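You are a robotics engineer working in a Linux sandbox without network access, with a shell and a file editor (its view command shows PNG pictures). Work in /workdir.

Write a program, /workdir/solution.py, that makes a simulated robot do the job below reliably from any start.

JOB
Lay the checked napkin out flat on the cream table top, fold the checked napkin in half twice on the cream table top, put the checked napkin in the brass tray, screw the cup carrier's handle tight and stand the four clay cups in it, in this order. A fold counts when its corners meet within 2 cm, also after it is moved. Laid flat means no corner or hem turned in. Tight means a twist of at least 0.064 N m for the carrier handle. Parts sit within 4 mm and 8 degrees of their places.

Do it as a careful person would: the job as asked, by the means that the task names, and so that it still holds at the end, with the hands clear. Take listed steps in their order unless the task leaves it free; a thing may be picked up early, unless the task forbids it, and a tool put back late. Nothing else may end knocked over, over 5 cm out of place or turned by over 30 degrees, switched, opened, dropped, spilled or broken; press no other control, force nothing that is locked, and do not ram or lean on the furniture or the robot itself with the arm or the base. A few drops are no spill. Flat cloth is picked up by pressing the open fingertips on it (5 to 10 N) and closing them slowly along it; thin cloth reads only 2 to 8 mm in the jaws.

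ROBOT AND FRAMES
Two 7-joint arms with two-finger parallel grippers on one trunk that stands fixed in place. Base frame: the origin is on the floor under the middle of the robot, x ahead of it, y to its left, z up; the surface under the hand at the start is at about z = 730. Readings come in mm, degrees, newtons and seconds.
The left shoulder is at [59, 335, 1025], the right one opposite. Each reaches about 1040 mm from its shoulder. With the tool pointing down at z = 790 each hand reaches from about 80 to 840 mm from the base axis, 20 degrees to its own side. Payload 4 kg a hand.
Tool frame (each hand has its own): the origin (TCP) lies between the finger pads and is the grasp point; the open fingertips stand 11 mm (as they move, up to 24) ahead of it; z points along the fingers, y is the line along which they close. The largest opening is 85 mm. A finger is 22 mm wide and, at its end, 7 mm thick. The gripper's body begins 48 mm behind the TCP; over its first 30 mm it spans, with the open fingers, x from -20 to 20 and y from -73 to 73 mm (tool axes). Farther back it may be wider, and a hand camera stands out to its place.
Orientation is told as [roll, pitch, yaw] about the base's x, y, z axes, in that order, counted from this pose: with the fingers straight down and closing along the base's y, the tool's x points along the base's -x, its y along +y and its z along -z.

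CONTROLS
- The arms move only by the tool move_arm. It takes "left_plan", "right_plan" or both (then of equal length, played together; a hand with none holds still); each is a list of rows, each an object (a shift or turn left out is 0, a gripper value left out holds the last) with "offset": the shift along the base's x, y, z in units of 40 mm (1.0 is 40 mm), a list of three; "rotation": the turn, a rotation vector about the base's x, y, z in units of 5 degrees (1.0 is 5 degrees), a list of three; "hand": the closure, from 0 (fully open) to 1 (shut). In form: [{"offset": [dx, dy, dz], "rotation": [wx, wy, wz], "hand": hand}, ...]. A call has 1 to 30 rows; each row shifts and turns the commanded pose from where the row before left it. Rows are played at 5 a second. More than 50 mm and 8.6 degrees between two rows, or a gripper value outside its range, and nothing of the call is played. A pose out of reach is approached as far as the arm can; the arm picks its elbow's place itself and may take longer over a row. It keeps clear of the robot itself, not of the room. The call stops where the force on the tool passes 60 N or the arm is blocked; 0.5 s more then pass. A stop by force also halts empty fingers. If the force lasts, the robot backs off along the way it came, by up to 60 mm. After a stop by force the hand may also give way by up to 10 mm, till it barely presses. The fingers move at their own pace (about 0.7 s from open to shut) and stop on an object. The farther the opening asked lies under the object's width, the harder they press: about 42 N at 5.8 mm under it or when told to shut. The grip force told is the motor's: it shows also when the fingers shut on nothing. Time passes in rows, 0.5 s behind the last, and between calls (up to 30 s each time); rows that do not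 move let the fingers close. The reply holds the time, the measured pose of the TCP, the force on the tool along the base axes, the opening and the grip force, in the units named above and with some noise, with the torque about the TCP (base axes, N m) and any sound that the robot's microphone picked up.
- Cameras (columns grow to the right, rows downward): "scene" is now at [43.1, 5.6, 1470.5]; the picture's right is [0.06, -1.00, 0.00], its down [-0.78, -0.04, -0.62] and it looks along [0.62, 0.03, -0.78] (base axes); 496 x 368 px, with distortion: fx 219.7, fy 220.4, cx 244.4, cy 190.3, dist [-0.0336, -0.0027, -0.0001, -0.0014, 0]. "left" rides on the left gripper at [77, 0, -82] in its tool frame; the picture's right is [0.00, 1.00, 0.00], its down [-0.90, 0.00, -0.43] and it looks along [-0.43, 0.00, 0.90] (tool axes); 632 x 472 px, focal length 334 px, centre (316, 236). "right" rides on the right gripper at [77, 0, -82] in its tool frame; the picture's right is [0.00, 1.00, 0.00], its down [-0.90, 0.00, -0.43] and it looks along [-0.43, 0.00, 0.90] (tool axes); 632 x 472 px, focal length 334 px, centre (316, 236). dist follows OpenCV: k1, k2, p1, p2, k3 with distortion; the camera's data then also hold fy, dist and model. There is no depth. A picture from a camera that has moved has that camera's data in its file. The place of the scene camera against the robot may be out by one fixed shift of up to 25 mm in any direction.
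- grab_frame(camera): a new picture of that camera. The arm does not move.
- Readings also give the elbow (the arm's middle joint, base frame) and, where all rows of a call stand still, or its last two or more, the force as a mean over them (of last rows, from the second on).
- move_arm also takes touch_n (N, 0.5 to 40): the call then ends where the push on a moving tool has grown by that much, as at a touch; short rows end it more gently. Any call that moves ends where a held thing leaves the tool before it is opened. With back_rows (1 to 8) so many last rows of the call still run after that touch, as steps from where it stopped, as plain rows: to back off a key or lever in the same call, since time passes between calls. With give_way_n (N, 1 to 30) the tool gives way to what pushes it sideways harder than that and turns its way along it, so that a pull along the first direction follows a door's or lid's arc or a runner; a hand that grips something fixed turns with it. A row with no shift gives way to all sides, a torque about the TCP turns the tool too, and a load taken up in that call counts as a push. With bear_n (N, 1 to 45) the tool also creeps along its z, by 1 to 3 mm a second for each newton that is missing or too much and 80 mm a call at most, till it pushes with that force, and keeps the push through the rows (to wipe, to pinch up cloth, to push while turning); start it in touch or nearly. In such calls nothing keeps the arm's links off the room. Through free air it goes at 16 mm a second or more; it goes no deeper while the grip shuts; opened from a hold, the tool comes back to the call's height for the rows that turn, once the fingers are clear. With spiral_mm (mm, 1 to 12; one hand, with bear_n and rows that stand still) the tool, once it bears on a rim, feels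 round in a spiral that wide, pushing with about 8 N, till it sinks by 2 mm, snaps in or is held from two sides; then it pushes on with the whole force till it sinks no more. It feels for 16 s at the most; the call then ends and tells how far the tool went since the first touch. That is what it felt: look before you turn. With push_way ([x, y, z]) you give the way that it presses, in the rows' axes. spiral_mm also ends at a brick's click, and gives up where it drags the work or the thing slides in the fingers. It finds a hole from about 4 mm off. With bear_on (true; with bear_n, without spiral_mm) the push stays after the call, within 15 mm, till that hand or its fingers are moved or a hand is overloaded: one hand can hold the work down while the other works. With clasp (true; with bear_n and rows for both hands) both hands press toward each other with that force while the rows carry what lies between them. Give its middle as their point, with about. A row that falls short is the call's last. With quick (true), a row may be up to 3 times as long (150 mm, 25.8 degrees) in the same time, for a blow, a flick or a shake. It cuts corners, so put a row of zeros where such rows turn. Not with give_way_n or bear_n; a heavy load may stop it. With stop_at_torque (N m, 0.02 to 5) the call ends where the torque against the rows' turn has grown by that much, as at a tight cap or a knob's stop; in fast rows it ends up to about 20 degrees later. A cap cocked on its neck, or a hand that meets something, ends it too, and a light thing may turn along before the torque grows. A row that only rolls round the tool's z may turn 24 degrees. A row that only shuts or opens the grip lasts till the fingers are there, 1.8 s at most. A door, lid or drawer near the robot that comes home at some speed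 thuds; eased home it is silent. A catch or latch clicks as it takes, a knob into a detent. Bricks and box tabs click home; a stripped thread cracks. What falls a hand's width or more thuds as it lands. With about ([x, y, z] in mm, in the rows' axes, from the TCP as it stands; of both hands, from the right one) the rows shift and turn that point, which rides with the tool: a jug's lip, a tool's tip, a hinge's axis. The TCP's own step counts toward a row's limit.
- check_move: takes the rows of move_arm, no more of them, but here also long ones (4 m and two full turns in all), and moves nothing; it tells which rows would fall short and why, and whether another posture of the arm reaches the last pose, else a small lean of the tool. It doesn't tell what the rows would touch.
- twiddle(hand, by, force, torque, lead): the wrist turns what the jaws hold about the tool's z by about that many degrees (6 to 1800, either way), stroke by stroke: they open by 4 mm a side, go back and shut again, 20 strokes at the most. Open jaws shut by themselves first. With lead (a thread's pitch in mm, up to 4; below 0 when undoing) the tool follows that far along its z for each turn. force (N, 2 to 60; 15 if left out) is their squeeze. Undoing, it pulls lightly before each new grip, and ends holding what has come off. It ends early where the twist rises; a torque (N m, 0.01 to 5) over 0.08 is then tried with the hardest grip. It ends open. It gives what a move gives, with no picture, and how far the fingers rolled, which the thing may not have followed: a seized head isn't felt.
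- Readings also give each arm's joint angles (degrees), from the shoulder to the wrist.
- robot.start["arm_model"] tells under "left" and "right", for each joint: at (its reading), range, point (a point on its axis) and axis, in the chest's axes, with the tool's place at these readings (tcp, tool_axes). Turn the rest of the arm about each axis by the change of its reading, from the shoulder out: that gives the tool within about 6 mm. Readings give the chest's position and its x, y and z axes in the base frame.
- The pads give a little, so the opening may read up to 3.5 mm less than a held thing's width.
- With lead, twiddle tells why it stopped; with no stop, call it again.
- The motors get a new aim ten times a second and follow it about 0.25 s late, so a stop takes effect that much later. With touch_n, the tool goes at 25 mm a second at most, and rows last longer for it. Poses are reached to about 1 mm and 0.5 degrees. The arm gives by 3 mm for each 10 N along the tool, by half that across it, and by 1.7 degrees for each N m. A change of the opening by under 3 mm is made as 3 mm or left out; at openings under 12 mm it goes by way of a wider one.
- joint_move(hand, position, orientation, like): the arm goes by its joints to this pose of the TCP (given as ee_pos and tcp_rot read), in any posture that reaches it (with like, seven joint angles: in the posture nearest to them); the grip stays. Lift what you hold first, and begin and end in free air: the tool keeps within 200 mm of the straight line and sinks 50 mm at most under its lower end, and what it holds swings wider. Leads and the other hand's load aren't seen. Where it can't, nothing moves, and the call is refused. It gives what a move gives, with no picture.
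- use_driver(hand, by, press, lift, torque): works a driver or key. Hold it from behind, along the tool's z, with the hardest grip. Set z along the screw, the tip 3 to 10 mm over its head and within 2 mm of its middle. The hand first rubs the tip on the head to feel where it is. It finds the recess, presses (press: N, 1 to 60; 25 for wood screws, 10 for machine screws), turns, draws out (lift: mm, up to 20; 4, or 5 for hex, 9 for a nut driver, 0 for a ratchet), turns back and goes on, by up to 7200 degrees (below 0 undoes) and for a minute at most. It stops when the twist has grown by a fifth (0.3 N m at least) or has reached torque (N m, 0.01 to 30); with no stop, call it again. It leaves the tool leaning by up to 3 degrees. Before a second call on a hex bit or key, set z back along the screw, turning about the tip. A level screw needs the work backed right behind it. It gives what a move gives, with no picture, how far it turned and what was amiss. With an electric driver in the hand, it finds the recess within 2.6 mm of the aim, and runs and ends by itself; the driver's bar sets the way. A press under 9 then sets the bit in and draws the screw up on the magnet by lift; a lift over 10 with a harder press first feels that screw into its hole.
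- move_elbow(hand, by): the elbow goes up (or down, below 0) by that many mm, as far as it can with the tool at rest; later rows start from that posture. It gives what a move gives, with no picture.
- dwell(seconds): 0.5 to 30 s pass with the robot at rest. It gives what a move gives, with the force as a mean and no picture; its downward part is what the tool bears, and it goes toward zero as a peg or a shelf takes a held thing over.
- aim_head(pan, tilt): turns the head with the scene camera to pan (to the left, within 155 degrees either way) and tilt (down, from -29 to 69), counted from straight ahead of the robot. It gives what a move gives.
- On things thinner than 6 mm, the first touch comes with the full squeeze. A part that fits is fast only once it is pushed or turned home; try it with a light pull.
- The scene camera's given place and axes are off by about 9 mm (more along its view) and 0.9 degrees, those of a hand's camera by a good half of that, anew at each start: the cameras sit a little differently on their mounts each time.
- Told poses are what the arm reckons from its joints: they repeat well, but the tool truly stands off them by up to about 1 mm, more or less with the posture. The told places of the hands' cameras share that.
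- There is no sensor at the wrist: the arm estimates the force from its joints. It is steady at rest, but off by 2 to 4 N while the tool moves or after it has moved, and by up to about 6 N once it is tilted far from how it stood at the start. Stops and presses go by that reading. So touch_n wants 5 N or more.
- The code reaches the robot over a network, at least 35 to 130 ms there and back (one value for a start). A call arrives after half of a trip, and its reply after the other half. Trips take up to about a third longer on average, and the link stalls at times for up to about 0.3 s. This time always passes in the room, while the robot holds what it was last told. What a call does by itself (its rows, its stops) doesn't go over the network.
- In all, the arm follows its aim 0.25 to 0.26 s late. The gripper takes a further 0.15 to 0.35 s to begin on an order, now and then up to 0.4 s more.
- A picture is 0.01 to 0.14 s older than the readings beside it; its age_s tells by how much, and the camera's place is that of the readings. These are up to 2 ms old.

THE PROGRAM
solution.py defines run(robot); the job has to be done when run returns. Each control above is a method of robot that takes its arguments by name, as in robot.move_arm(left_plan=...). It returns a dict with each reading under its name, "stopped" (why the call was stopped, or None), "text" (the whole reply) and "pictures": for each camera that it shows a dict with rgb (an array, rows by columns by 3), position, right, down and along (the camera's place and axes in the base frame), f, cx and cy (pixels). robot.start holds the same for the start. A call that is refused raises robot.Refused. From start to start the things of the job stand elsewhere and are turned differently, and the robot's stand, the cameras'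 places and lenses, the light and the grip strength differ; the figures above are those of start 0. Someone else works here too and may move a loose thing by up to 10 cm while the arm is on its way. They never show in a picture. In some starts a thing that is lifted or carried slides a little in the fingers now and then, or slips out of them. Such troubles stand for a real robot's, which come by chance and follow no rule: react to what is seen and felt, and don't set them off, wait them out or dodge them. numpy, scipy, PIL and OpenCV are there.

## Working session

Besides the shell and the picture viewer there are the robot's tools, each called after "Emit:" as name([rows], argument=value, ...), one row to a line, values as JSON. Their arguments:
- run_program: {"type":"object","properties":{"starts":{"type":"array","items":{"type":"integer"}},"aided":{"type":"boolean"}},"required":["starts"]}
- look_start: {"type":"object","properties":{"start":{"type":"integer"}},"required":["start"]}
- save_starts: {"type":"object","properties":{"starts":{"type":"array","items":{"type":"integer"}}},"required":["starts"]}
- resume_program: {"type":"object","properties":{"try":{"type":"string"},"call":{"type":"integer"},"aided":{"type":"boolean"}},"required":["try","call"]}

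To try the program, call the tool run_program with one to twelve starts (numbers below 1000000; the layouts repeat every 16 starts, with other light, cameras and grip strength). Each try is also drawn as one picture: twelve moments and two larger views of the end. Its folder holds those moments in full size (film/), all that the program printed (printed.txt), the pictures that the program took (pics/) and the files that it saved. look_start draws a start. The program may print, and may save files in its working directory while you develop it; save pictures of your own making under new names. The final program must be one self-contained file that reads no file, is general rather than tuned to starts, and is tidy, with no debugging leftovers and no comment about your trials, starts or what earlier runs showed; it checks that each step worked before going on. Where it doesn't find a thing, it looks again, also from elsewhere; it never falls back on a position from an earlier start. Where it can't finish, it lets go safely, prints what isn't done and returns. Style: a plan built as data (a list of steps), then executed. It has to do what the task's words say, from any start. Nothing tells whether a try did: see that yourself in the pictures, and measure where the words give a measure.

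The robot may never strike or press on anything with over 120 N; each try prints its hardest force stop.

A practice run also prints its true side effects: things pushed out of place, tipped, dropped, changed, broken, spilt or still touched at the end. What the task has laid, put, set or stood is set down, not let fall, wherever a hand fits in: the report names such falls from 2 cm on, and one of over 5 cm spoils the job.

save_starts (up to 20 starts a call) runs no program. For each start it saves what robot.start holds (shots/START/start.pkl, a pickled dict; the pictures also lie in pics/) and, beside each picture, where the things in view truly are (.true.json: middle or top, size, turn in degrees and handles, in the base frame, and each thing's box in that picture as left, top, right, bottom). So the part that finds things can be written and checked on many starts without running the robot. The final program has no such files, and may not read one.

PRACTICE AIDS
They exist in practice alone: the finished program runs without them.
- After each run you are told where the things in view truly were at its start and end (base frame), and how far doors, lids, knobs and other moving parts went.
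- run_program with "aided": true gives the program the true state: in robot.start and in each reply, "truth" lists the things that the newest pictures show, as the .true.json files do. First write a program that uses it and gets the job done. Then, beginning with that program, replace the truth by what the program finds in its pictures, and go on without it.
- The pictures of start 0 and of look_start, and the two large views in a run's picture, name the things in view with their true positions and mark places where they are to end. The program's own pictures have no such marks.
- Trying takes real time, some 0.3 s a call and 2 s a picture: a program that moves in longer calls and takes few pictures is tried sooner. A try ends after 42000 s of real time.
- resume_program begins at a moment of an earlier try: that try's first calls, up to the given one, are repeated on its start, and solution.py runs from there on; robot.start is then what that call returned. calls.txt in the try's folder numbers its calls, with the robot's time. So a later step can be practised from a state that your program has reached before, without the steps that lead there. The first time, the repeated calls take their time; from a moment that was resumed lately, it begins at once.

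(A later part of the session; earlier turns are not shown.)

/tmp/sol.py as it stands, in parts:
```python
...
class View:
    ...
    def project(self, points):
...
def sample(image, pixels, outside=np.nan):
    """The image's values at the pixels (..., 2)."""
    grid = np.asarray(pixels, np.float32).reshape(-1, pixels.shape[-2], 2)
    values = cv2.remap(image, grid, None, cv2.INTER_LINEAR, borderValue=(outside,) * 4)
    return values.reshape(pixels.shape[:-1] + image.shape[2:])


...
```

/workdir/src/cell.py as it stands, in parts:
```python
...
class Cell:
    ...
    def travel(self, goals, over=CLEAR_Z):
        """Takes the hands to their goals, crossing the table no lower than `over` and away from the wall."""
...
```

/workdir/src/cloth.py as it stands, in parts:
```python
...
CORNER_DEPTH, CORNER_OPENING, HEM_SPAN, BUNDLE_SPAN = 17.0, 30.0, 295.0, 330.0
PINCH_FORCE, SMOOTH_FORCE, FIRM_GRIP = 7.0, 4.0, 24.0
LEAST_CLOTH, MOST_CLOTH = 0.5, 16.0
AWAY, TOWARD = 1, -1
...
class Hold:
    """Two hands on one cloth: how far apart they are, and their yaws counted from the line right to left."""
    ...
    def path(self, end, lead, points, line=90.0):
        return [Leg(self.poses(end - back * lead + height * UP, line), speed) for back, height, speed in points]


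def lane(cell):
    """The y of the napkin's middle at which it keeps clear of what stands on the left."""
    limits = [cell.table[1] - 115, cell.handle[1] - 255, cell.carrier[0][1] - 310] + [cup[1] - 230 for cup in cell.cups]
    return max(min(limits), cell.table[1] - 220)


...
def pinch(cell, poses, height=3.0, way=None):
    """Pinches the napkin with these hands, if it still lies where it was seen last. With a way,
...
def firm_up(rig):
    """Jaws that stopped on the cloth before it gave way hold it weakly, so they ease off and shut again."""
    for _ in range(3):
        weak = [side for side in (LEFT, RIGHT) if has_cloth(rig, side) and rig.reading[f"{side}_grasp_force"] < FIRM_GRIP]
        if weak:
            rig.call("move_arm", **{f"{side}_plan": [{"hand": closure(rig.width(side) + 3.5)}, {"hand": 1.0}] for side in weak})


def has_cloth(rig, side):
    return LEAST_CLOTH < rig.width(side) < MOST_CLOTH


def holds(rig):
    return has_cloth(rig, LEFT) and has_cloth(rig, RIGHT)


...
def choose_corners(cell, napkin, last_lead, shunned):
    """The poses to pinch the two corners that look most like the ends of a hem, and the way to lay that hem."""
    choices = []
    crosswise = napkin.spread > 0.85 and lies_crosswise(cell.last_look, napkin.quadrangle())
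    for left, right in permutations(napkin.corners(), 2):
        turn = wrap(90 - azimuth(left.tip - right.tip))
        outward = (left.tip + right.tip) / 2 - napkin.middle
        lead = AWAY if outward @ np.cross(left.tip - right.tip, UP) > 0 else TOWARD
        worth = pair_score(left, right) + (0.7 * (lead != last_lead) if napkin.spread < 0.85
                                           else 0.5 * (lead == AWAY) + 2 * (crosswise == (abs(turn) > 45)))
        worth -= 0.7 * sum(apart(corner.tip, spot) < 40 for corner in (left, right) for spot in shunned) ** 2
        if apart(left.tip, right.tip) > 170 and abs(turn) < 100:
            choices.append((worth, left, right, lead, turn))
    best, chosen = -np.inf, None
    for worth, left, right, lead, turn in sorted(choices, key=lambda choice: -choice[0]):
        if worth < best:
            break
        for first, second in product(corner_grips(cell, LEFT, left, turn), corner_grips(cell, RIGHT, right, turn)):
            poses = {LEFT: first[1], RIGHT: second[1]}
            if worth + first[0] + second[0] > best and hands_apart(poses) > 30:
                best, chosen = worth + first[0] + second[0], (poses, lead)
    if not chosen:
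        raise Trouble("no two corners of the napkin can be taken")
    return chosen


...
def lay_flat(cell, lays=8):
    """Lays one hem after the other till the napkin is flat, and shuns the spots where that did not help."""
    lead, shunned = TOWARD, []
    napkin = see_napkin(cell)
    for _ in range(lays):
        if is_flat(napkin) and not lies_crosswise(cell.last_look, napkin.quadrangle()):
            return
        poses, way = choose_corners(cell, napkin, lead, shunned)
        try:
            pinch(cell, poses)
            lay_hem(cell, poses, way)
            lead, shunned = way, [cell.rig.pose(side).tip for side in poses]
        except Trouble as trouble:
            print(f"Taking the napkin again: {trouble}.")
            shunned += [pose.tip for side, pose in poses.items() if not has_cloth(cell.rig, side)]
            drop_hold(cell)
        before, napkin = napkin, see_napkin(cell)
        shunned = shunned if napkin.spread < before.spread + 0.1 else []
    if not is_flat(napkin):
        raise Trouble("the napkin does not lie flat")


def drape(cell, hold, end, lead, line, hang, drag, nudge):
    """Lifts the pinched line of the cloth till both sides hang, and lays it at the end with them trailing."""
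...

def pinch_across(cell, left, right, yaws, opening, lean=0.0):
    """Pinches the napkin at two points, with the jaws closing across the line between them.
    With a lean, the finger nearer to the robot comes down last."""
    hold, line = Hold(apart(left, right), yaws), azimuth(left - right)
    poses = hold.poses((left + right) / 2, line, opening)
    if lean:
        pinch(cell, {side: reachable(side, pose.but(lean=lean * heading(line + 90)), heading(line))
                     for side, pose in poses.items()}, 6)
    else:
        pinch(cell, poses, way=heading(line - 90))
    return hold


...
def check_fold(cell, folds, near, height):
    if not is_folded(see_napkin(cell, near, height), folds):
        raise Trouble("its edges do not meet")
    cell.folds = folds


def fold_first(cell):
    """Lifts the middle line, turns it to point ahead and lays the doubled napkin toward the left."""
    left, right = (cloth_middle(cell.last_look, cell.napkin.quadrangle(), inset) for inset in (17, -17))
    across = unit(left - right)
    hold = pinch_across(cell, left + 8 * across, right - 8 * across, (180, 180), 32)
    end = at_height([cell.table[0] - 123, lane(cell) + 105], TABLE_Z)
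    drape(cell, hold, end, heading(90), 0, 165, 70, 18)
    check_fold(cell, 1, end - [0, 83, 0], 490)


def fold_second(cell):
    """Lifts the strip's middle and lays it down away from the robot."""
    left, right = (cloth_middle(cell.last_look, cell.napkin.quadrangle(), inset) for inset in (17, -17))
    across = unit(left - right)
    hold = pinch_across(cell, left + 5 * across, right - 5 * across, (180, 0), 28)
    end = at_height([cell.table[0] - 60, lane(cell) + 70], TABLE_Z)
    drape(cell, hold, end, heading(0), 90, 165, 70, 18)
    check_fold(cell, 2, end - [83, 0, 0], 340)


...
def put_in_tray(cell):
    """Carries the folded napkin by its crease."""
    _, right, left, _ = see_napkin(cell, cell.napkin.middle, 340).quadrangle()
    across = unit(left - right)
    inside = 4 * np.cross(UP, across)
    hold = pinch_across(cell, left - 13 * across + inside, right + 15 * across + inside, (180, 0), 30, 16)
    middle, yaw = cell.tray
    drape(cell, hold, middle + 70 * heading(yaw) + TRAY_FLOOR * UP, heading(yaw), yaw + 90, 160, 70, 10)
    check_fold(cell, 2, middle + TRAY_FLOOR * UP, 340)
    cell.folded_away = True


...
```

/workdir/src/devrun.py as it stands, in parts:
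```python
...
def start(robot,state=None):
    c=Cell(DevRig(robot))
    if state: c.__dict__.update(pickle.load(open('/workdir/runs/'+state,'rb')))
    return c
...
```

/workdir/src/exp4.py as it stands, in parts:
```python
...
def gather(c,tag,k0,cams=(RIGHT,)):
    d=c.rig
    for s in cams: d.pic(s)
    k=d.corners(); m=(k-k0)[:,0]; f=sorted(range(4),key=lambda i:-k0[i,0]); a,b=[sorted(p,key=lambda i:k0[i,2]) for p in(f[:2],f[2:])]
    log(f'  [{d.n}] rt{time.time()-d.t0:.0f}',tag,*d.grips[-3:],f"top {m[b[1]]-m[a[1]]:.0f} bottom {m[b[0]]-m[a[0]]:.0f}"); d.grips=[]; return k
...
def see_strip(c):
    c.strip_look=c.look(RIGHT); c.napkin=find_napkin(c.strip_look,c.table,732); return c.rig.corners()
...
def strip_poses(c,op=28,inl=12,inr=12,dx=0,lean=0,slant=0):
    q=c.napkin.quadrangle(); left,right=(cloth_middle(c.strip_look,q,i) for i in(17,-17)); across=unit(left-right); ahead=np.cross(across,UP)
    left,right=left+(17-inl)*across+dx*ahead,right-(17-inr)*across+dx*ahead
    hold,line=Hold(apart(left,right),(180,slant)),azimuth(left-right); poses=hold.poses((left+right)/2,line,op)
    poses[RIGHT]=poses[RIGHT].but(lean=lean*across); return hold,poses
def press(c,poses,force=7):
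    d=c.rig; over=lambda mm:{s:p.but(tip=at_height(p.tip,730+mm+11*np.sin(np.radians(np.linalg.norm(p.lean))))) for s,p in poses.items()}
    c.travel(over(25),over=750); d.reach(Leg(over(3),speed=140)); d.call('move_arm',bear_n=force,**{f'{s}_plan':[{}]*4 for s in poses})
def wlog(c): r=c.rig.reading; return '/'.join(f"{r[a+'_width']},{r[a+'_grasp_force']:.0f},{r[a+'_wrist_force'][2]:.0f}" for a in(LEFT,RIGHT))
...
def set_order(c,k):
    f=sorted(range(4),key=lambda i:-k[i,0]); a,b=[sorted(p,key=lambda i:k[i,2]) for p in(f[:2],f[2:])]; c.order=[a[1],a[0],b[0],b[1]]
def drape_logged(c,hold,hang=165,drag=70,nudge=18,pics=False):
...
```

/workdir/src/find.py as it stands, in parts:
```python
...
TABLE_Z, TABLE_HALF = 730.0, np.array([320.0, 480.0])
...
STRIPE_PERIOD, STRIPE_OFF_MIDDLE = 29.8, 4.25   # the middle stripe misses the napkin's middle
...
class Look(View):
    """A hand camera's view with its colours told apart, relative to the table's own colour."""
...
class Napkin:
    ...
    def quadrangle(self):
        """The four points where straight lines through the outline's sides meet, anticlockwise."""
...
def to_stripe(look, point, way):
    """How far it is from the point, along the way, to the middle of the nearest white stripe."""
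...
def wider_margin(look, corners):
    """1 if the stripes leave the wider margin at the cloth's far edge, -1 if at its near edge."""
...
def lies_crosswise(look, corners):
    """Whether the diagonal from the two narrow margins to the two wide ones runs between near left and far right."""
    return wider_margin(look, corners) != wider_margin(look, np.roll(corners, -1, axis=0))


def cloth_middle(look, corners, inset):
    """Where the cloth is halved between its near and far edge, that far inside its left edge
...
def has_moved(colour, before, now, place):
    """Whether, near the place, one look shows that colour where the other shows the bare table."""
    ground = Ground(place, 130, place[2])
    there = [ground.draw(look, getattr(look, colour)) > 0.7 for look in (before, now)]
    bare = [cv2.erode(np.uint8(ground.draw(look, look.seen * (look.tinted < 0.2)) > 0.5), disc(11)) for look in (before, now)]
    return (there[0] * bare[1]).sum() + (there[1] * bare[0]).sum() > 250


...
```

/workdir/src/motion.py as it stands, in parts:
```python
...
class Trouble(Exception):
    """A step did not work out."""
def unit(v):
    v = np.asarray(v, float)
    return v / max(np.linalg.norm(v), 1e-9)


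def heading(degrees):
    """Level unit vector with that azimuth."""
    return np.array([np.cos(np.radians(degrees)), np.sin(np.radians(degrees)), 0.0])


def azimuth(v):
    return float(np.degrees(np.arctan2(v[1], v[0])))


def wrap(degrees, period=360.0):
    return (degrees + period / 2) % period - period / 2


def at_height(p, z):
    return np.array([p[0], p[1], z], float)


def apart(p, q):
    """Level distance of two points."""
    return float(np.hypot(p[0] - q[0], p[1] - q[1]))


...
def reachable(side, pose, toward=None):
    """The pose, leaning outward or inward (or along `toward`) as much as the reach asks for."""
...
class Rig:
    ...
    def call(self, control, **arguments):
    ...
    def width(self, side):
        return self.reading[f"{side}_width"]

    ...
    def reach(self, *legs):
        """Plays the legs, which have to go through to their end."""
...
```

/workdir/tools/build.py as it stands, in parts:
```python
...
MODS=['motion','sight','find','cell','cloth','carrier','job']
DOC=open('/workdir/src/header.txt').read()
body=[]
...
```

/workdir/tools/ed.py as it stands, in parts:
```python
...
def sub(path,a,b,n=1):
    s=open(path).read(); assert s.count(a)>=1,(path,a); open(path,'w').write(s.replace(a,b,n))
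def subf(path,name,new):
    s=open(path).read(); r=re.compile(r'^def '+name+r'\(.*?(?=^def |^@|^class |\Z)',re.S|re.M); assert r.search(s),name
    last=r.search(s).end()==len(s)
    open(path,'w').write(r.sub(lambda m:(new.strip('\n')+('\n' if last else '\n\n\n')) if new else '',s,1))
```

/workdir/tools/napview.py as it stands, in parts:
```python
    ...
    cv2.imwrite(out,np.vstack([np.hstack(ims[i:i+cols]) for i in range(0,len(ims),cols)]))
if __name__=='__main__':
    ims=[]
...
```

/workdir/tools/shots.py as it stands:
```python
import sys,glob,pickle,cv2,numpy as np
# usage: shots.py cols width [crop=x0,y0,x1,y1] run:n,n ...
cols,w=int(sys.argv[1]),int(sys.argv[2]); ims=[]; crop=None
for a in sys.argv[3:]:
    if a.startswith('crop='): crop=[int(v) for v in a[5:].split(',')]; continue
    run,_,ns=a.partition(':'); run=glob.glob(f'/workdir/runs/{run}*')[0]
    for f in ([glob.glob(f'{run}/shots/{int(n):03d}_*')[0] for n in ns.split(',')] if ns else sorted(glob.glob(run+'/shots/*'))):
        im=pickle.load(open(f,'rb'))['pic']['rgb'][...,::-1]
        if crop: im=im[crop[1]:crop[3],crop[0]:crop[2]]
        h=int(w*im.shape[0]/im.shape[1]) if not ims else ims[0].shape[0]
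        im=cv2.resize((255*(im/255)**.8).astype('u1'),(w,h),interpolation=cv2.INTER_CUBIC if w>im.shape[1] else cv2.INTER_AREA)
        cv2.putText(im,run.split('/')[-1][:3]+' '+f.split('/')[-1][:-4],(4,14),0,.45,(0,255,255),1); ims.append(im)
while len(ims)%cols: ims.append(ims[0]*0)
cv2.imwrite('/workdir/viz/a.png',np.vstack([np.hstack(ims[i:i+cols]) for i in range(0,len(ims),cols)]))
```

```bash
cd /workdir; sed -n 1,92p src/find.py; sed -n 278,391p src/find.py
```

```text
from sight import *

# --- The things of the job (mm) ---
TABLE_Z, TABLE_HALF = 730.0, np.array([320.0, 480.0])
NAPKIN_SIDE = 334.0
STRIPE_PERIOD, STRIPE_OFF_MIDDLE = 29.8, 4.25   # the middle stripe misses the napkin's middle
TRAY_SIDE, TRAY_RIM, TRAY_FLOOR = 245.0, 22.0, 4.0
CARRIER_HALF, CARRIER_TOP, HOLE_OUT, HOLE_RADIUS = 80.0, 32.0, 60.7, 23.4
CUP_RADIUS, CUP_FOOT_RADIUS, CUP_HEIGHT, CUP_SEAT = 28.5, 19.0, 64.0, 9.0
HANDLE_HEIGHT, HANDLE_RADIUS, KNOB_MIDDLE, STEM_RADIUS, FOOT_HEIGHT = 127.0, 13.5, 112.0, 3.3, 13.5

# Outlines from the foot up, as (height, radius).
CUP_SHAPE = np.array([(0, CUP_FOOT_RADIUS), (CUP_HEIGHT, CUP_RADIUS)])
HANDLE_SHAPE = np.array([(0, 12.3), (FOOT_HEIGHT, 12.3), (FOOT_HEIGHT + 1, STEM_RADIUS), (94, STEM_RADIUS),
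                         (99, HANDLE_RADIUS), (HANDLE_HEIGHT, HANDLE_RADIUS)])


class Look(View):
    """A hand camera's view with its colours told apart, relative to the table's own colour."""

    def __init__(self, picture, mount, pose, width, table_tint=None):
        super().__init__(picture, mount)
        hand = np.zeros(self.rgb.shape[:2], np.uint8)
        for block in hand_corners(pose, width)[:7]:
            cv2.fillConvexPoly(hand, cv2.convexHull(self.project(block).astype(np.int32)), 1)
        self.seen = np.float32(cv2.dilate(hand, disc(3)) == 0)
        logs = np.log(cv2.GaussianBlur(self.rgb, (0, 0), 0.7) + 4)
        self.green = np.ascontiguousarray(logs[..., 1])
        tint = logs[..., :2] - logs[..., 1:]
        if table_tint is None:
            pale = (np.abs(tint).max(2) < 0.5) & (self.green > np.percentile(self.green, 60)) & (self.seen > 0)
            table_tint = np.median(tint[:len(pale) // 2][pale[:len(pale) // 2]], axis=0)
        self.table_tint = table_tint
        reddish, yellowish = (tint - table_tint).transpose(2, 0, 1)
        self.tinted = np.float32(np.abs(reddish) + np.abs(yellowish))
        self.pale = self.green - self.tinted
        lit = logs[..., 0] > np.percentile(logs[..., 0][self.tinted <= max(self.tinted.min(), 0.15)], 70) - 1.0
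        self.red = np.float32(reddish - yellowish) * lit * self.seen
        self.brass = np.float32(yellowish - reddish > 0.3) * self.seen
        self.brown = np.float32((reddish > 0.2) & (self.red < 0.7)) * self.seen * (1 - self.brass)


def disc(radius):
    return cv2.getStructuringElement(cv2.MORPH_ELLIPSE, (2 * radius + 1,) * 2)


def circle(count):
    return np.array([heading(angle) for angle in np.arange(count) * 360 / count])


class Ground:
    """A level plane round a point, as a map of 1 mm squares: columns along x, rows along y."""

    def __init__(self, centre, reach, z):
        self.origin = np.round(centre[:2]) - reach
        x, y = np.meshgrid(*(np.arange(2 * r) for r in np.broadcast_to(reach, 2)))
        self.points = np.dstack([x + self.origin[0], y + self.origin[1], np.full(x.shape, z)])

    def draw(self, look, image):
        return sample(image, look.project(self.points), 0)

    def place(self, column_row):
        return at_height(np.asarray(column_row) + self.origin, TABLE_Z)

    def before_leaflet(self, table):
        """Leaves out the leaflet, which has pictures of the very things."""
        return (self.points[..., 0] < table[0] + 125) | (self.points[..., 1] < table[1] - 20)

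    def within(self, table, margin=0.0):
        return (np.abs(self.points[..., :2] - table[:2]) < TABLE_HALF + margin).all(2)


def largest_outline(mask):
    outlines = cv2.findContours(np.uint8(mask), cv2.RETR_EXTERNAL, cv2.CHAIN_APPROX_NONE)[0]
    return max(outlines, key=cv2.contourArea)[:, 0] if outlines else None


def edge_score(look, image, points, higher, contrast, worst=-1):
    """How well outlines (..., points, 3) lie on edges, up to 1; hidden points count 0."""
    rise = sample(image, look.project(points + higher)) - sample(image, look.project(points - higher))
    return (np.clip(np.nan_to_num(rise) / contrast, worst, 1) * sample(look.seen, look.project(points), 0)).mean(-1)


def fit_place(look, image, outline, guess, contrast):
    """Fits a thing's place; outline(place) gives its edge points and the way to their brighter side."""
    def pixels(place):
        points, higher, along = outline(place)
        return edge_pixels(look, points, along, higher)

    image = np.where(look.seen > 0, image, np.float32("nan"))
    return fit_edges(image, pixels, guess, np.full(len(guess), 5.0), contrast, (4, 2))


@dataclass
class Corner:
    tip: np.ndarray
    inward: np.ndarray
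    angle: float
    square: float       # 1 where the weave runs along the edges of a right angle, -1 across them


class Napkin:
    """The napkin's outline as seen from above."""

    def __init__(self, ground, red, outline):
        self.mask = cv2.fillPoly(np.zeros(red.shape, np.uint8), [outline], 1)
        self.ground = ground
        self.spread = cv2.contourArea(outline) / NAPKIN_SIDE ** 2
        self.middle = ground.place(np.argwhere(self.mask).mean(0)[::-1])
        self.outline = self.even_steps(outline + ground.origin)
        slope = cv2.Sobel(red, cv2.CV_32F, 1, 0) + 1j * cv2.Sobel(red, cv2.CV_32F, 0, 1)
        self.weave = slope ** 4 / (np.abs(slope) ** 2 + 1e-6) * cv2.erode(self.mask, disc(4))

    @staticmethod
    def even_steps(outline):
        """The outline in steps of 1 mm, anticlockwise."""
        if cv2.contourArea(np.float32(outline), oriented=True) < 0:
            outline = outline[::-1]
        loop = gaussian_filter1d(outline.astype(float), 1.5, axis=0, mode="wrap")
        loop = np.vstack([loop, loop[:1]])
        way = np.r_[0, np.cumsum(np.linalg.norm(np.diff(loop, axis=0), axis=1))]
        steps = np.arange(int(way[-1]))
        return np.c_[np.interp(steps, way, loop[:, 0]), np.interp(steps, way, loop[:, 1]), np.full(len(steps), TABLE_Z)]

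    def corners(self):
        """Where the outline sticks out."""
        def along(mm):
            return np.roll(self.outline, -mm, axis=0)

        ahead, back = along(22) - self.outline, along(-22) - self.outline
        angles = np.degrees(np.arctan2(np.cross(ahead, back)[:, 2], (ahead * back).sum(1))) % 360
        corners = []
        for i in np.flatnonzero((angles == minimum_filter1d(angles, 37, mode="wrap")) & (angles < 140)):
            ahead, back = (unit(along(26 * way)[i] - along(5 * way)[i]) for way in (1, -1))
            inward = unit(ahead + back)
            near = np.linalg.norm(self.ground.points - self.outline[i] - 24 * inward, axis=2) < 26
            weave = self.weave[near].sum() / (np.abs(self.weave[near]).sum() + 1e-6)
            square = -np.real(weave * np.exp(-4j * np.radians(azimuth(inward))))
            corners.append(Corner(self.outline[i] - inward, inward, np.degrees(np.arccos(ahead @ back)), square))
        return corners

    def quadrangle(self):
        """The four points where straight lines through the outline's sides meet, anticlockwise."""
        box = self.box()
        lines = []
        for start, end in zip(box, np.roll(box, -1, axis=0)):
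            along = unit(end - start)
            share = (self.outline - start) @ along / apart(start, end)
            depth = (self.outline - start) @ np.cross(UP, along)
            side = self.outline[(np.abs(share - 0.5) < 0.42) & (depth < 50)]
            if len(side) < 20:
                return box
            x, y, *point = cv2.fitLine(np.float32(side[:, :2]), cv2.DIST_HUBER, 0, 0.01, 0.01).ravel()
            lines.append([-y, x, np.dot([-y, x], point)])
        pairs = np.stack([np.roll(lines, 1, axis=0), lines], axis=1)
        return np.array([at_height(np.linalg.solve(pair[:, :2], pair[:, 2]), TABLE_Z) for pair in pairs])

    def box(self):
        """The smallest rectangle round the outline, anticlockwise from the near right corner."""
        middle, sides, yaw = cv2.minAreaRect(np.float32(self.outline[:, :2]))
        if abs(wrap(yaw, 180)) > 45:
            sides = sides[::-1]
        return rectangle(at_height(middle, TABLE_Z), wrap(yaw, 90), *sides)

    def blunt(self):
        """How far the outline stays away from each corner of its quadrangle."""
        return np.linalg.norm(self.quadrangle()[:, None] - self.outline, axis=2).min(1)


def rectangle(middle, yaw, length, width):
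    """Its corners, anticlockwise from the near right one."""
    signs = np.array([[-1, -1], [1, -1], [1, 1], [-1, 1]])
    return middle + signs @ [length / 2 * heading(yaw), width / 2 * heading(yaw + 90)]


def side_lengths(corners):
    return np.linalg.norm(corners - np.roll(corners, -1, axis=0), axis=1)


def to_stripe(look, point, way):
    """How far it is from the point, along the way, to the middle of the nearest white stripe."""
    steps = np.arange(-30, 30) + 0.5
    band = point + 2 * UP + steps[:, None] * way + steps[18:42, None, None] * np.cross(UP, way)
    pixels = look.project(band)
    seen = sample(look.seen, pixels, 0)
    profile = sample(look.red, pixels, 0).sum(0) / (seen.sum(0) + 1e-3)
    wave = (profile.mean() - profile) @ np.exp(2j * np.pi * steps / STRIPE_PERIOD)
    return float(np.angle(wave) * STRIPE_PERIOD / (2 * np.pi))


def wider_margin(look, corners):
    """1 if the stripes leave the wider margin at the cloth's far edge, -1 if at its near edge."""
    near_right, far_right, far_left, near_left = corners
    margins = 0.0
    for share in (0.55, 0.7, 0.85):
        near, far = near_right + share * (near_left - near_right), far_right + share * (far_left - far_right)
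        way = unit(far - near)
        margins += to_stripe(look, far - 48 * way, -way) - to_stripe(look, near + 48 * way, way)
    return np.sign(margins)


def lies_crosswise(look, corners):
    """Whether the diagonal from the two narrow margins to the two wide ones runs between near left and far right."""
    return wider_margin(look, corners) != wider_margin(look, np.roll(corners, -1, axis=0))
```

```bash
cd /workdir; cat > tools/close.py <<'E'
import sys,glob,pickle,cv2,numpy as np
sys.path.insert(0,'/workdir/src')
from find import *
# usage: close.py cols half scale state z run:n ...  rectified view round the fingertip (up = camera side), 10 mm ticks
cols,half,sc=int(sys.argv[1]),int(sys.argv[2]),float(sys.argv[3]); st=pickle.load(open('/workdir/runs/'+sys.argv[4],'rb')); z=float(sys.argv[5]); ims=[]
class R: pass
def load(f):
    s=pickle.load(open(f,'rb')); r=R(); r.start=s['reading']; rig=Rig(r); cam=s['cam']
    return Look(s['pic'],st['mounts'][cam],rig.pose(cam),rig.width(cam),st['tints'].get(cam)),rig.pose(cam),s
if __name__=='__main__':
  for a in sys.argv[6:]:
    run,_,ns=a.partition(':'); run=glob.glob(f'/workdir/runs/{run}*')[0]
    for n in ns.split(','):
        look,pose,s=load(glob.glob(f'{run}/shots/{int(n):03d}_*')[0])
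        g=np.arange(-half,half,1/sc); P=at_height(pose.tip,z)+g[:,None,None]*heading(pose.yaw)+g[None,:,None]*heading(pose.yaw+90)
        im=(255*(np.nan_to_num(sample(look.rgb,look.project(P)))/255)**.7).astype('u1')[...,::-1].copy()
        for t in range(-half//10*10,half,10):
            p=int((t+half)*sc); cv2.line(im,(0,p),(12,p),(255,0,0),1); cv2.putText(im,str(-t),(14,p+4),0,.4,(255,0,0),1); cv2.line(im,(p,0),(p,12 if t else 40),(255,0,0),1)
        cv2.putText(im,f"{run.split('/')[-1][:3]}:{n} {np.round(pose.tip,1)}",(50,28),0,.45,(0,255,255),1); ims.append(im)
  while len(ims)%cols: ims.append(ims[0]*0)
  cv2.imwrite('/workdir/viz/a.png',np.vstack([np.hstack(ims[i:i+cols]) for i in range(0,len(ims),cols)]))
E
python3 tools/close.py 3 50 5.5 041_start16/states/056.pkl 731 051_start16:6 050_start16:7 042_start16:5
```

```text
(no output)
```

View /workdir/viz/a.png

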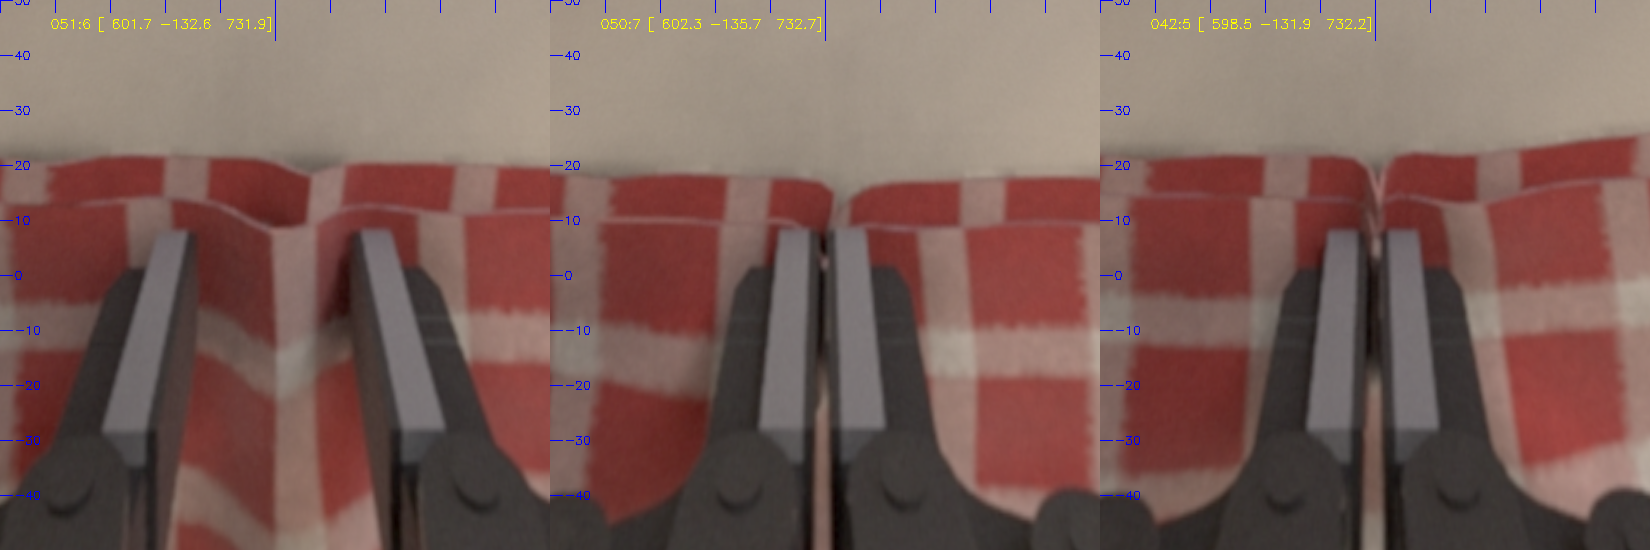

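```bash
cd /workdir; cat > solution.py <<'E'
import sys; sys.path.insert(0,'/workdir/src')
from exp4 import *
def run(robot):
    c=start(robot,'041_start16/states/056.pkl'); k=see_strip(c); d=c.rig; set_order(c,k)
    hold,poses=strip_poses(c,32,8,-10,dx=-4); log(poses[RIGHT].tip,poses[LEFT].tip); press(c,poses); d.pic(RIGHT); d.pic(LEFT)
    d.call('move_arm',left_plan=[{'hand':1.}],right_plan=[{'hand':1.}]); firm_up(d); gather(c,wlog(c),k,(RIGHT,))
    drape_logged(c,hold,pics=True)
E
```

```text
(no output)
```

Emit:
resume_program(try="041_start16", call=56, aided=true)

```text
start 16: the program ran to its end; ended at 173 s after 18 calls; force stops 0; side effects: none; picture: runs/055_start16/film.png
truly, at the start (base frame, mm): checked napkin middle [735.0, -15.0, 744.0], its own corners [[762.0, 96.0, 731.0], [695.0, 3.0, 730.0], [736.0, -142.0, 731.0], [808.0, 0.0, 731.0]], 18% lying open; cream table top top [720.0, 10.0, 730.0], turned -90.0 degrees; tea tray top [664.0, -310.0, 734.0], turned -96.0 degrees; cup carrier middle [507.0, 379.0, 753.0], turned -86.0 degrees; clay tea cup middle [649.0, 368.0, 762.0], turned -130.0 degrees; clay tea cup middle [615.0, 230.0, 762.0], turned 62.0 degrees; clay tea cup middle [718.0, 151.0, 762.0], turned 53.0 degrees; clay tea cup middle [741.0, 395.0, 762.0], turned -174.0 degrees; carrier handle middle [739.0, 288.0, 793.0], turned -99.0 degrees; brass tray middle [664.0, -310.0, 741.0], turned -96.0 degrees; carrier leaflet middle [921.0, 254.0, 863.0], turned -89.0 degrees
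truly, at the end (base frame, mm): checked napkin middle [593.0, -22.0, 734.0], its own corners [[510.0, -103.0, 731.0], [510.0, -106.0, 735.0], [505.0, -95.0, 740.0], [506.0, -85.0, 742.0]], 26% lying open; cream table top top [720.0, 10.0, 730.0], turned -90.0 degrees; tea tray top [904.0, -336.0, 734.0], turned -90.0 degrees; cup carrier middle [507.0, 379.0, 753.0], turned -86.0 degrees; clay tea cup middle [649.0, 368.0, 762.0], turned -130.0 degrees; clay tea cup middle [615.0, 230.0, 762.0], turned 62.0 degrees; clay tea cup middle [774.0, 179.0, 762.0], turned 54.0 degrees; clay tea cup middle [741.0, 395.0, 762.0], turned -174.0 degrees; carrier handle middle [739.0, 288.0, 793.0], turned -99.0 degrees; carrier leaflet middle [921.0, 254.0, 863.0], turned -89.0 degrees
[ 596.6787126 -159.4686818  730.       ] [590.52367967   4.65436866 730.        ]
  [8] rt72 1.9,39,8/1.6,39,8 58.5:1.9,39,8/1.6,39,8 top 27 bottom 27
  [8] rt72 pinched z2 1.9,39,8/1.6,39,8 [[159,-65,13],[152,-75,5],[-151,-78,3],[-146,-71,7]]
  [9] rt102 lift z155 1.9,39,1/1.6,39,0 [[18,-71,0],[9,-77,5],[-13,-67,1],[-15,-59,3]]
  [10] rt135 hang z165 1.9,39,1/1.6,38,1 [[24,-72,9],[16,-78,15],[-4,-68,6],[-6,-60,8]]
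  [13] rt159 third z119 1.9,39,1/1.6,39,0 [[-59,-73,1],[-65,-76,5],[-78,-68,7],[-79,-58,8]]
  [15] rt188 laid z6 1.9,39,2/1.6,39,0 [[-150,-70,1],[-149,-74,4],[-158,-67,9],[-158,-57,11]]
[18] nap 0.25 s[165,166,164,178] b[5,2,1,4] | GAP 22 [[0,2,-6,1],[1,2,-9,5],[2,-3,2,10],[3,-2,12,12]]
```

```bash
cd /workdir
ls runs/055_start16/shots; python3 tools/close.py 3 50 5.5 041_start16/states/056.pkl 731 055_start16:5,6,8; cp viz/a.png viz/b.png;  python3 tools/shots.py 3 550 crop=116,60,516,420 055_start16:11,14,18; python3 -c "
import cv2,numpy as np
cv2.imwrite('viz/a.png',np.vstack([cv2.imread('viz/b.png'),cv2.imread('viz/a.png')]))"
```

```text
001_right.pkl
005_right.pkl
006_left.pkl
008_right.pkl
011_right.pkl
012_left.pkl
014_right.pkl
018_right.pkl
```

View /workdir/viz/a.png

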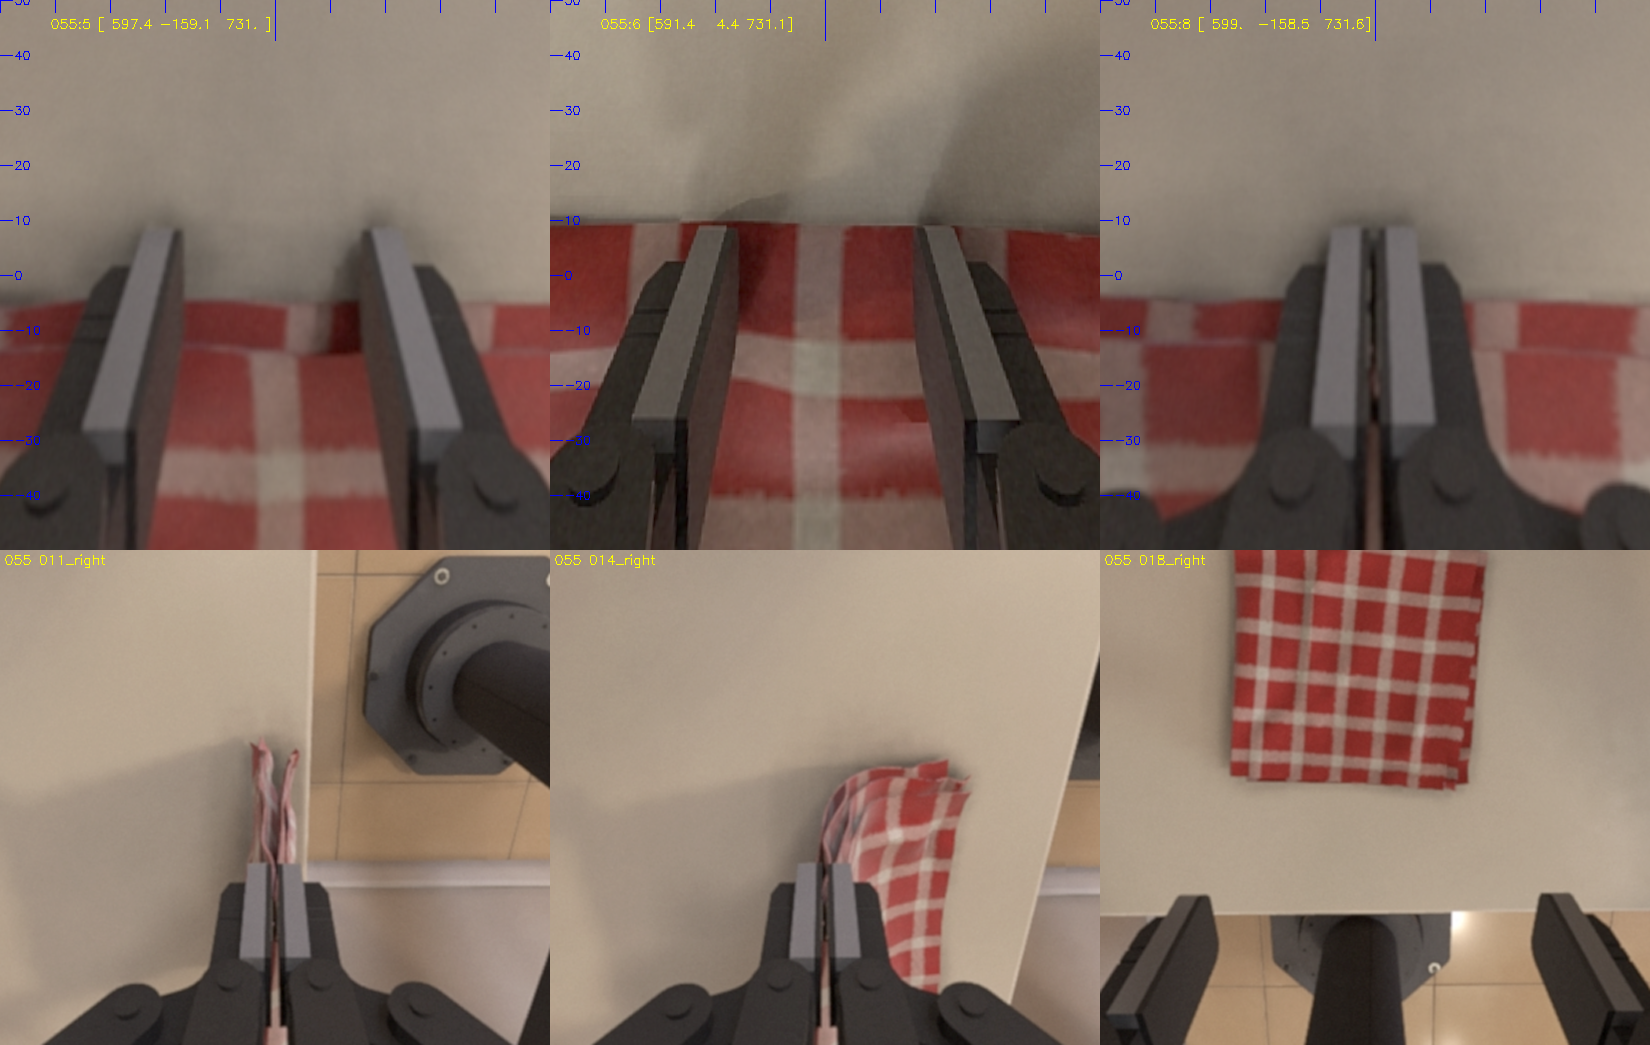

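```bash
cd /workdir; cat tools/ed.py; cp src/cloth.py /tmp/cloth_v1.py; cp src/find.py /tmp/find_v1.py; python3 - <<'E'
import sys; sys.path.insert(0,'tools')
from ed import *
subf('src/find.py','to_stripe','''def to_stripe(look, point, way, band=12.0):
    """How far it is from the point, along the way, to the middle of the nearest white stripe."""
    steps = np.arange(-30, 30) + 0.5
    pixels = look.project(point + 2 * UP + steps[:, None] * way + np.linspace(-band, band, 24)[:, None, None] * np.cross(UP, way))
    profile = sample(look.red, pixels, 0).sum(0) / (sample(look.seen, pixels, 0).sum(0) + 1e-3)
    wave = (profile.mean() - profile) @ np.exp(2j * np.pi * steps / STRIPE_PERIOD)
    return float(np.angle(wave) * STRIPE_PERIOD / (2 * np.pi))


def find_edge(look, point, outward):
    """Where the cloth ends, from the point outward, and the way along that edge (anticlockwise)."""
    along, depths = np.cross(UP, outward), np.arange(-10, 40, 0.25)
    patch = point + 1.5 * UP + np.arange(-29.5, 30)[:, None, None] * along + depths[:, None] * outward
    red = sample(look.red, look.project(patch), 0)
    ends = np.where(red > np.percentile(red, 90) / 2, depths, depths[0]).max(1)
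    before, after = np.percentile(ends.reshape(2, -1), 65, axis=1)
    if not depths[0] < min(before, after) <= max(before, after) < depths[-1] or abs(after - before) > 8:
        raise Trouble("the napkin's edge is not where it was seen")
    return point + (before + after) / 2 * outward, unit(30 * along + (after - before) * outward)
''')
subf('src/find.py','lies_crosswise','')
subf('src/cloth.py','pinch','''def pinch(cell, poses, height=3.0, aim=None):
    """Pinches the napkin with these hands, if it still lies where it was seen last. If there is an aim,
    each hand first looks from close by, and aim(side, look) tells where its fingertips go."""
    def over(mm):
        return {side: pose.but(tip=at_height(pose.tip, TABLE_Z + mm)) for side, pose in poses.items()}

    rig, before = cell.rig, cell.last_look
    cell.travel({side: reachable(side, pose) for side, pose in over(60).items()})
    for side in (RIGHT, LEFT) if aim else (RIGHT,):
        if has_moved("red", before, cell.look(side), over(1)[side].tip):
            raise Trouble("the napkin has been moved")
        if aim:
            poses = {**poses, side: poses[side].but(tip=aim(side, cell.last_look))}
    rig.reach(Leg(over(20), speed=140), Leg(over(height), speed=140))
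    rig.call("move_arm", bear_n=PINCH_FORCE, **{f"{side}_plan": [{}] * 4 for side in poses})
    rig.call("move_arm", **{f"{side}_plan": [{"hand": 1.0}] for side in poses})
    firm_up(rig)
    if not holds(rig):
        raise Trouble("the napkin is not in both hands")
    return poses
''')
sub('src/cloth.py','if has_cloth(rig, side) and rig.reading[f"{side}_grasp_force"] < FIRM_GRIP]','''if LEAST_CLOTH < rig.width(side) < STIFF_RIDGE
                and rig.reading[f"{side}_grasp_force"] < FIRM_GRIP]''')
sub('src/cloth.py','LEAST_CLOTH, MOST_CLOTH = 0.5, 16.0','LEAST_CLOTH, STIFF_RIDGE, MOST_CLOTH = 0.5, 5.0, 16.0')
sub('src/cloth.py','''    crosswise = napkin.spread > 0.85 and lies_crosswise(cell.last_look, napkin.quadrangle())
''','')
sub('src/cloth.py','''(0.7 * (lead != last_lead) if napkin.spread < 0.85
                                           else 0.5 * (lead == AWAY) + 2 * (crosswise == (abs(turn) > 45)))''','''(0.7 * (lead != last_lead) if napkin.spread < 0.85
                                           else 0.5 * (lead == AWAY) + 2 * (abs(turn) < 45))''')
sub('src/cloth.py',' and not lies_crosswise(cell.last_look, napkin.quadrangle())','')
subf('src/cloth.py','pinch_across','''def pinch_middle(cell, yaws, insets, allowances):
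    """Pinches the line that halves the cloth between its near and far edge. Left and right, the fingers'
    middles stand so far inside the cloth's edges, and by the allowances beyond that line."""
    def aim(side, look):
        index, outward = (0, across) if side == LEFT else (1, -across)
        edge, along = find_edge(look, ends[index], outward)
        way = along * np.sign(along @ ahead)
        middles = [to_stripe(look, edge - depth * outward - beyond * way, way, band) for depth, band in ((3, 1), (22, 9))]
        middle = middles[1] + wrap(middles[0] - middles[1], STRIPE_PERIOD) / 2
        return edge + (middle + allowances[index]) * way - insets[index] * outward

    corners = cell.napkin.quadrangle()
    beyond = wider_margin(cell.last_look, corners) * STRIPE_OFF_MIDDLE
    ends = [cloth_middle(cell.last_look, corners, inset) for inset in (17, -17)]
    across = unit(ends[0] - ends[1])
    ahead = np.cross(across, UP)
    left, right = ends[0] + (17 - insets[0]) * across, ends[1] - (17 - insets[1]) * across
    poses = pinch(cell, Hold(apart(left, right), yaws).poses((left + right) / 2, azimuth(across), FOLD_OPENING), aim=aim)
    between = poses[LEFT].tip - poses[RIGHT].tip
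    return Hold(np.linalg.norm(between) - 1, tuple(poses[side].yaw - azimuth(between) for side in (LEFT, RIGHT)))
''')
subf('src/cloth.py','fold_first','''def fold_first(cell):
    """Lifts the middle line, turns it to point ahead and lays the doubled napkin toward the left,
    with a narrow margin of the lower layer left bare."""
    hold = pinch_middle(cell, (180, 180), (10, 10), (BARE_MARGIN / 2, BARE_MARGIN / 2))
    end = at_height([cell.table[0] - 123, lane(cell) + 105], TABLE_Z)
    drape(cell, hold, end, heading(90), 0, 165, 70, 18)
    check_fold(cell, 1, end - [0, 83, 0], 490)
''')
subf('src/cloth.py','fold_second','''def fold_second(cell):
    """Lifts the strip's middle by the crease and the bare margin, so that the upper layer hangs
    over the lower one, and lays it down away from the robot."""
    hold = pinch_middle(cell, (180, 0), (8, -6), (0, -2))
    end = at_height([cell.table[0] - 60, lane(cell) + 70], TABLE_Z)
    drape(cell, hold, end, heading(0), 90, 165, 70, 18)
    check_fold(cell, 2, end - [83, 0, 0], 340)
''')
sub('src/cloth.py','''    inside = 4 * np.cross(UP, across)
    hold = pinch_across(cell, left - 13 * across + inside, right + 15 * across + inside, (180, 0), 30, 16)
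''','''    hold, line = Hold(apart(left, right) - 28, (180, 0)), azimuth(across)
    poses = hold.poses((left + right) / 2 + across + 4 * heading(line + 90), line, 30)
    pinch(cell, {side: reachable(side, pose.but(lean=16 * heading(line + 90)), heading(line))
                 for side, pose in poses.items()}, 6)
''')
sub('src/cloth.py','PINCH_FORCE, SMOOTH','FOLD_OPENING, BARE_MARGIN = 32.0, 8.4\nPINCH_FORCE, SMOOTH')
E
grep -n "crosswise" src/*.py; python3 - <<'E'
import sys; sys.argv=['x','1','1','1','041_start16/states/056.pkl','731']; sys.path.insert(0,'/workdir/tools')
from close import *
for f in ['055_start16/shots/005_right.pkl','055_start16/shots/006_left.pkl']+sorted(glob.glob('/workdir/runs/041_start16/shots/0[456]*'))+sorted(glob.glob('/workdir/runs/049_start16/shots/00*')):
    look,pose,s=load(f if f[0]=='/' else '/workdir/runs/'+f)
    if pose.tip[2]>800: continue
    out=heading(90 if s['cam']==LEFT else -90); p=at_height(pose.tip,730)-12*out
    try: e,al=find_edge(look,p,out)
    except Trouble as t: print(f,t); continue
    way=al*np.sign(al[0]); print(f[-25:],np.round(pose.tip),np.round(e,1),round(azimuth(way),1),[round(e[0]+to_stripe(look,e-d*out,way,b),1) for d,b in((3,1),(22,9))])
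E
```

```text
import re
def sub(path,a,b,n=1):
    s=open(path).read(); assert s.count(a)>=1,(path,a); open(path,'w').write(s.replace(a,b,n))
def subf(path,name,new):
    s=open(path).read(); r=re.compile(r'^def '+name+r'\(.*?(?=^def |^@|^class |\Z)',re.S|re.M); assert r.search(s),name
    last=r.search(s).end()==len(s)
    open(path,'w').write(r.sub(lambda m:(new.strip('\n')+('\n' if last else '\n\n\n')) if new else '',s,1))
055_start16/shots/005_right.pkl the napkin's edge is not where it was seen
055_start16/shots/006_left.pkl the napkin's edge is not where it was seen
art16/shots/048_right.pkl [ 613. -264.  790.] [ 612.7 -277.7  730. ] 10.9 [np.float64(607.5), np.float64(605.9)]
tart16/shots/049_left.pkl [606.  46. 790.] [605.6  55.9 730. ] 1.0 [np.float64(598.7), np.float64(598.9)]
art16/shots/058_right.pkl [ 595. -137.  791.] [ 594.6 -153.9  730. ] 1.0 [np.float64(590.0), np.float64(595.1)]
tart16/shots/059_left.pkl [591.  -0. 791.] [591.4  11.5 730. ] 1.0 [np.float64(590.4), np.float64(590.5)]
art16/shots/003_right.pkl [ 599. -138.  790.] [ 599.4 -153.3  730. ] 0.9 [np.float64(590.1), np.float64(595.6)]
tart16/shots/004_left.pkl [595.  -0. 790.] [595.3  10.  730. ] 1.0 [np.float64(590.4), np.float64(590.7)]
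```

```bash
cd /workdir; python3 tools/close.py 3 50 5 041_start16/states/056.pkl 731 041_start16:48,49,58 047_start1:$(ls runs/047_start1/shots | sed -n 's/^0\(4[1-9]\|5[3-6]\).*/\1/p' | head -3 | paste -sd,)
```

```text
(no output)
```

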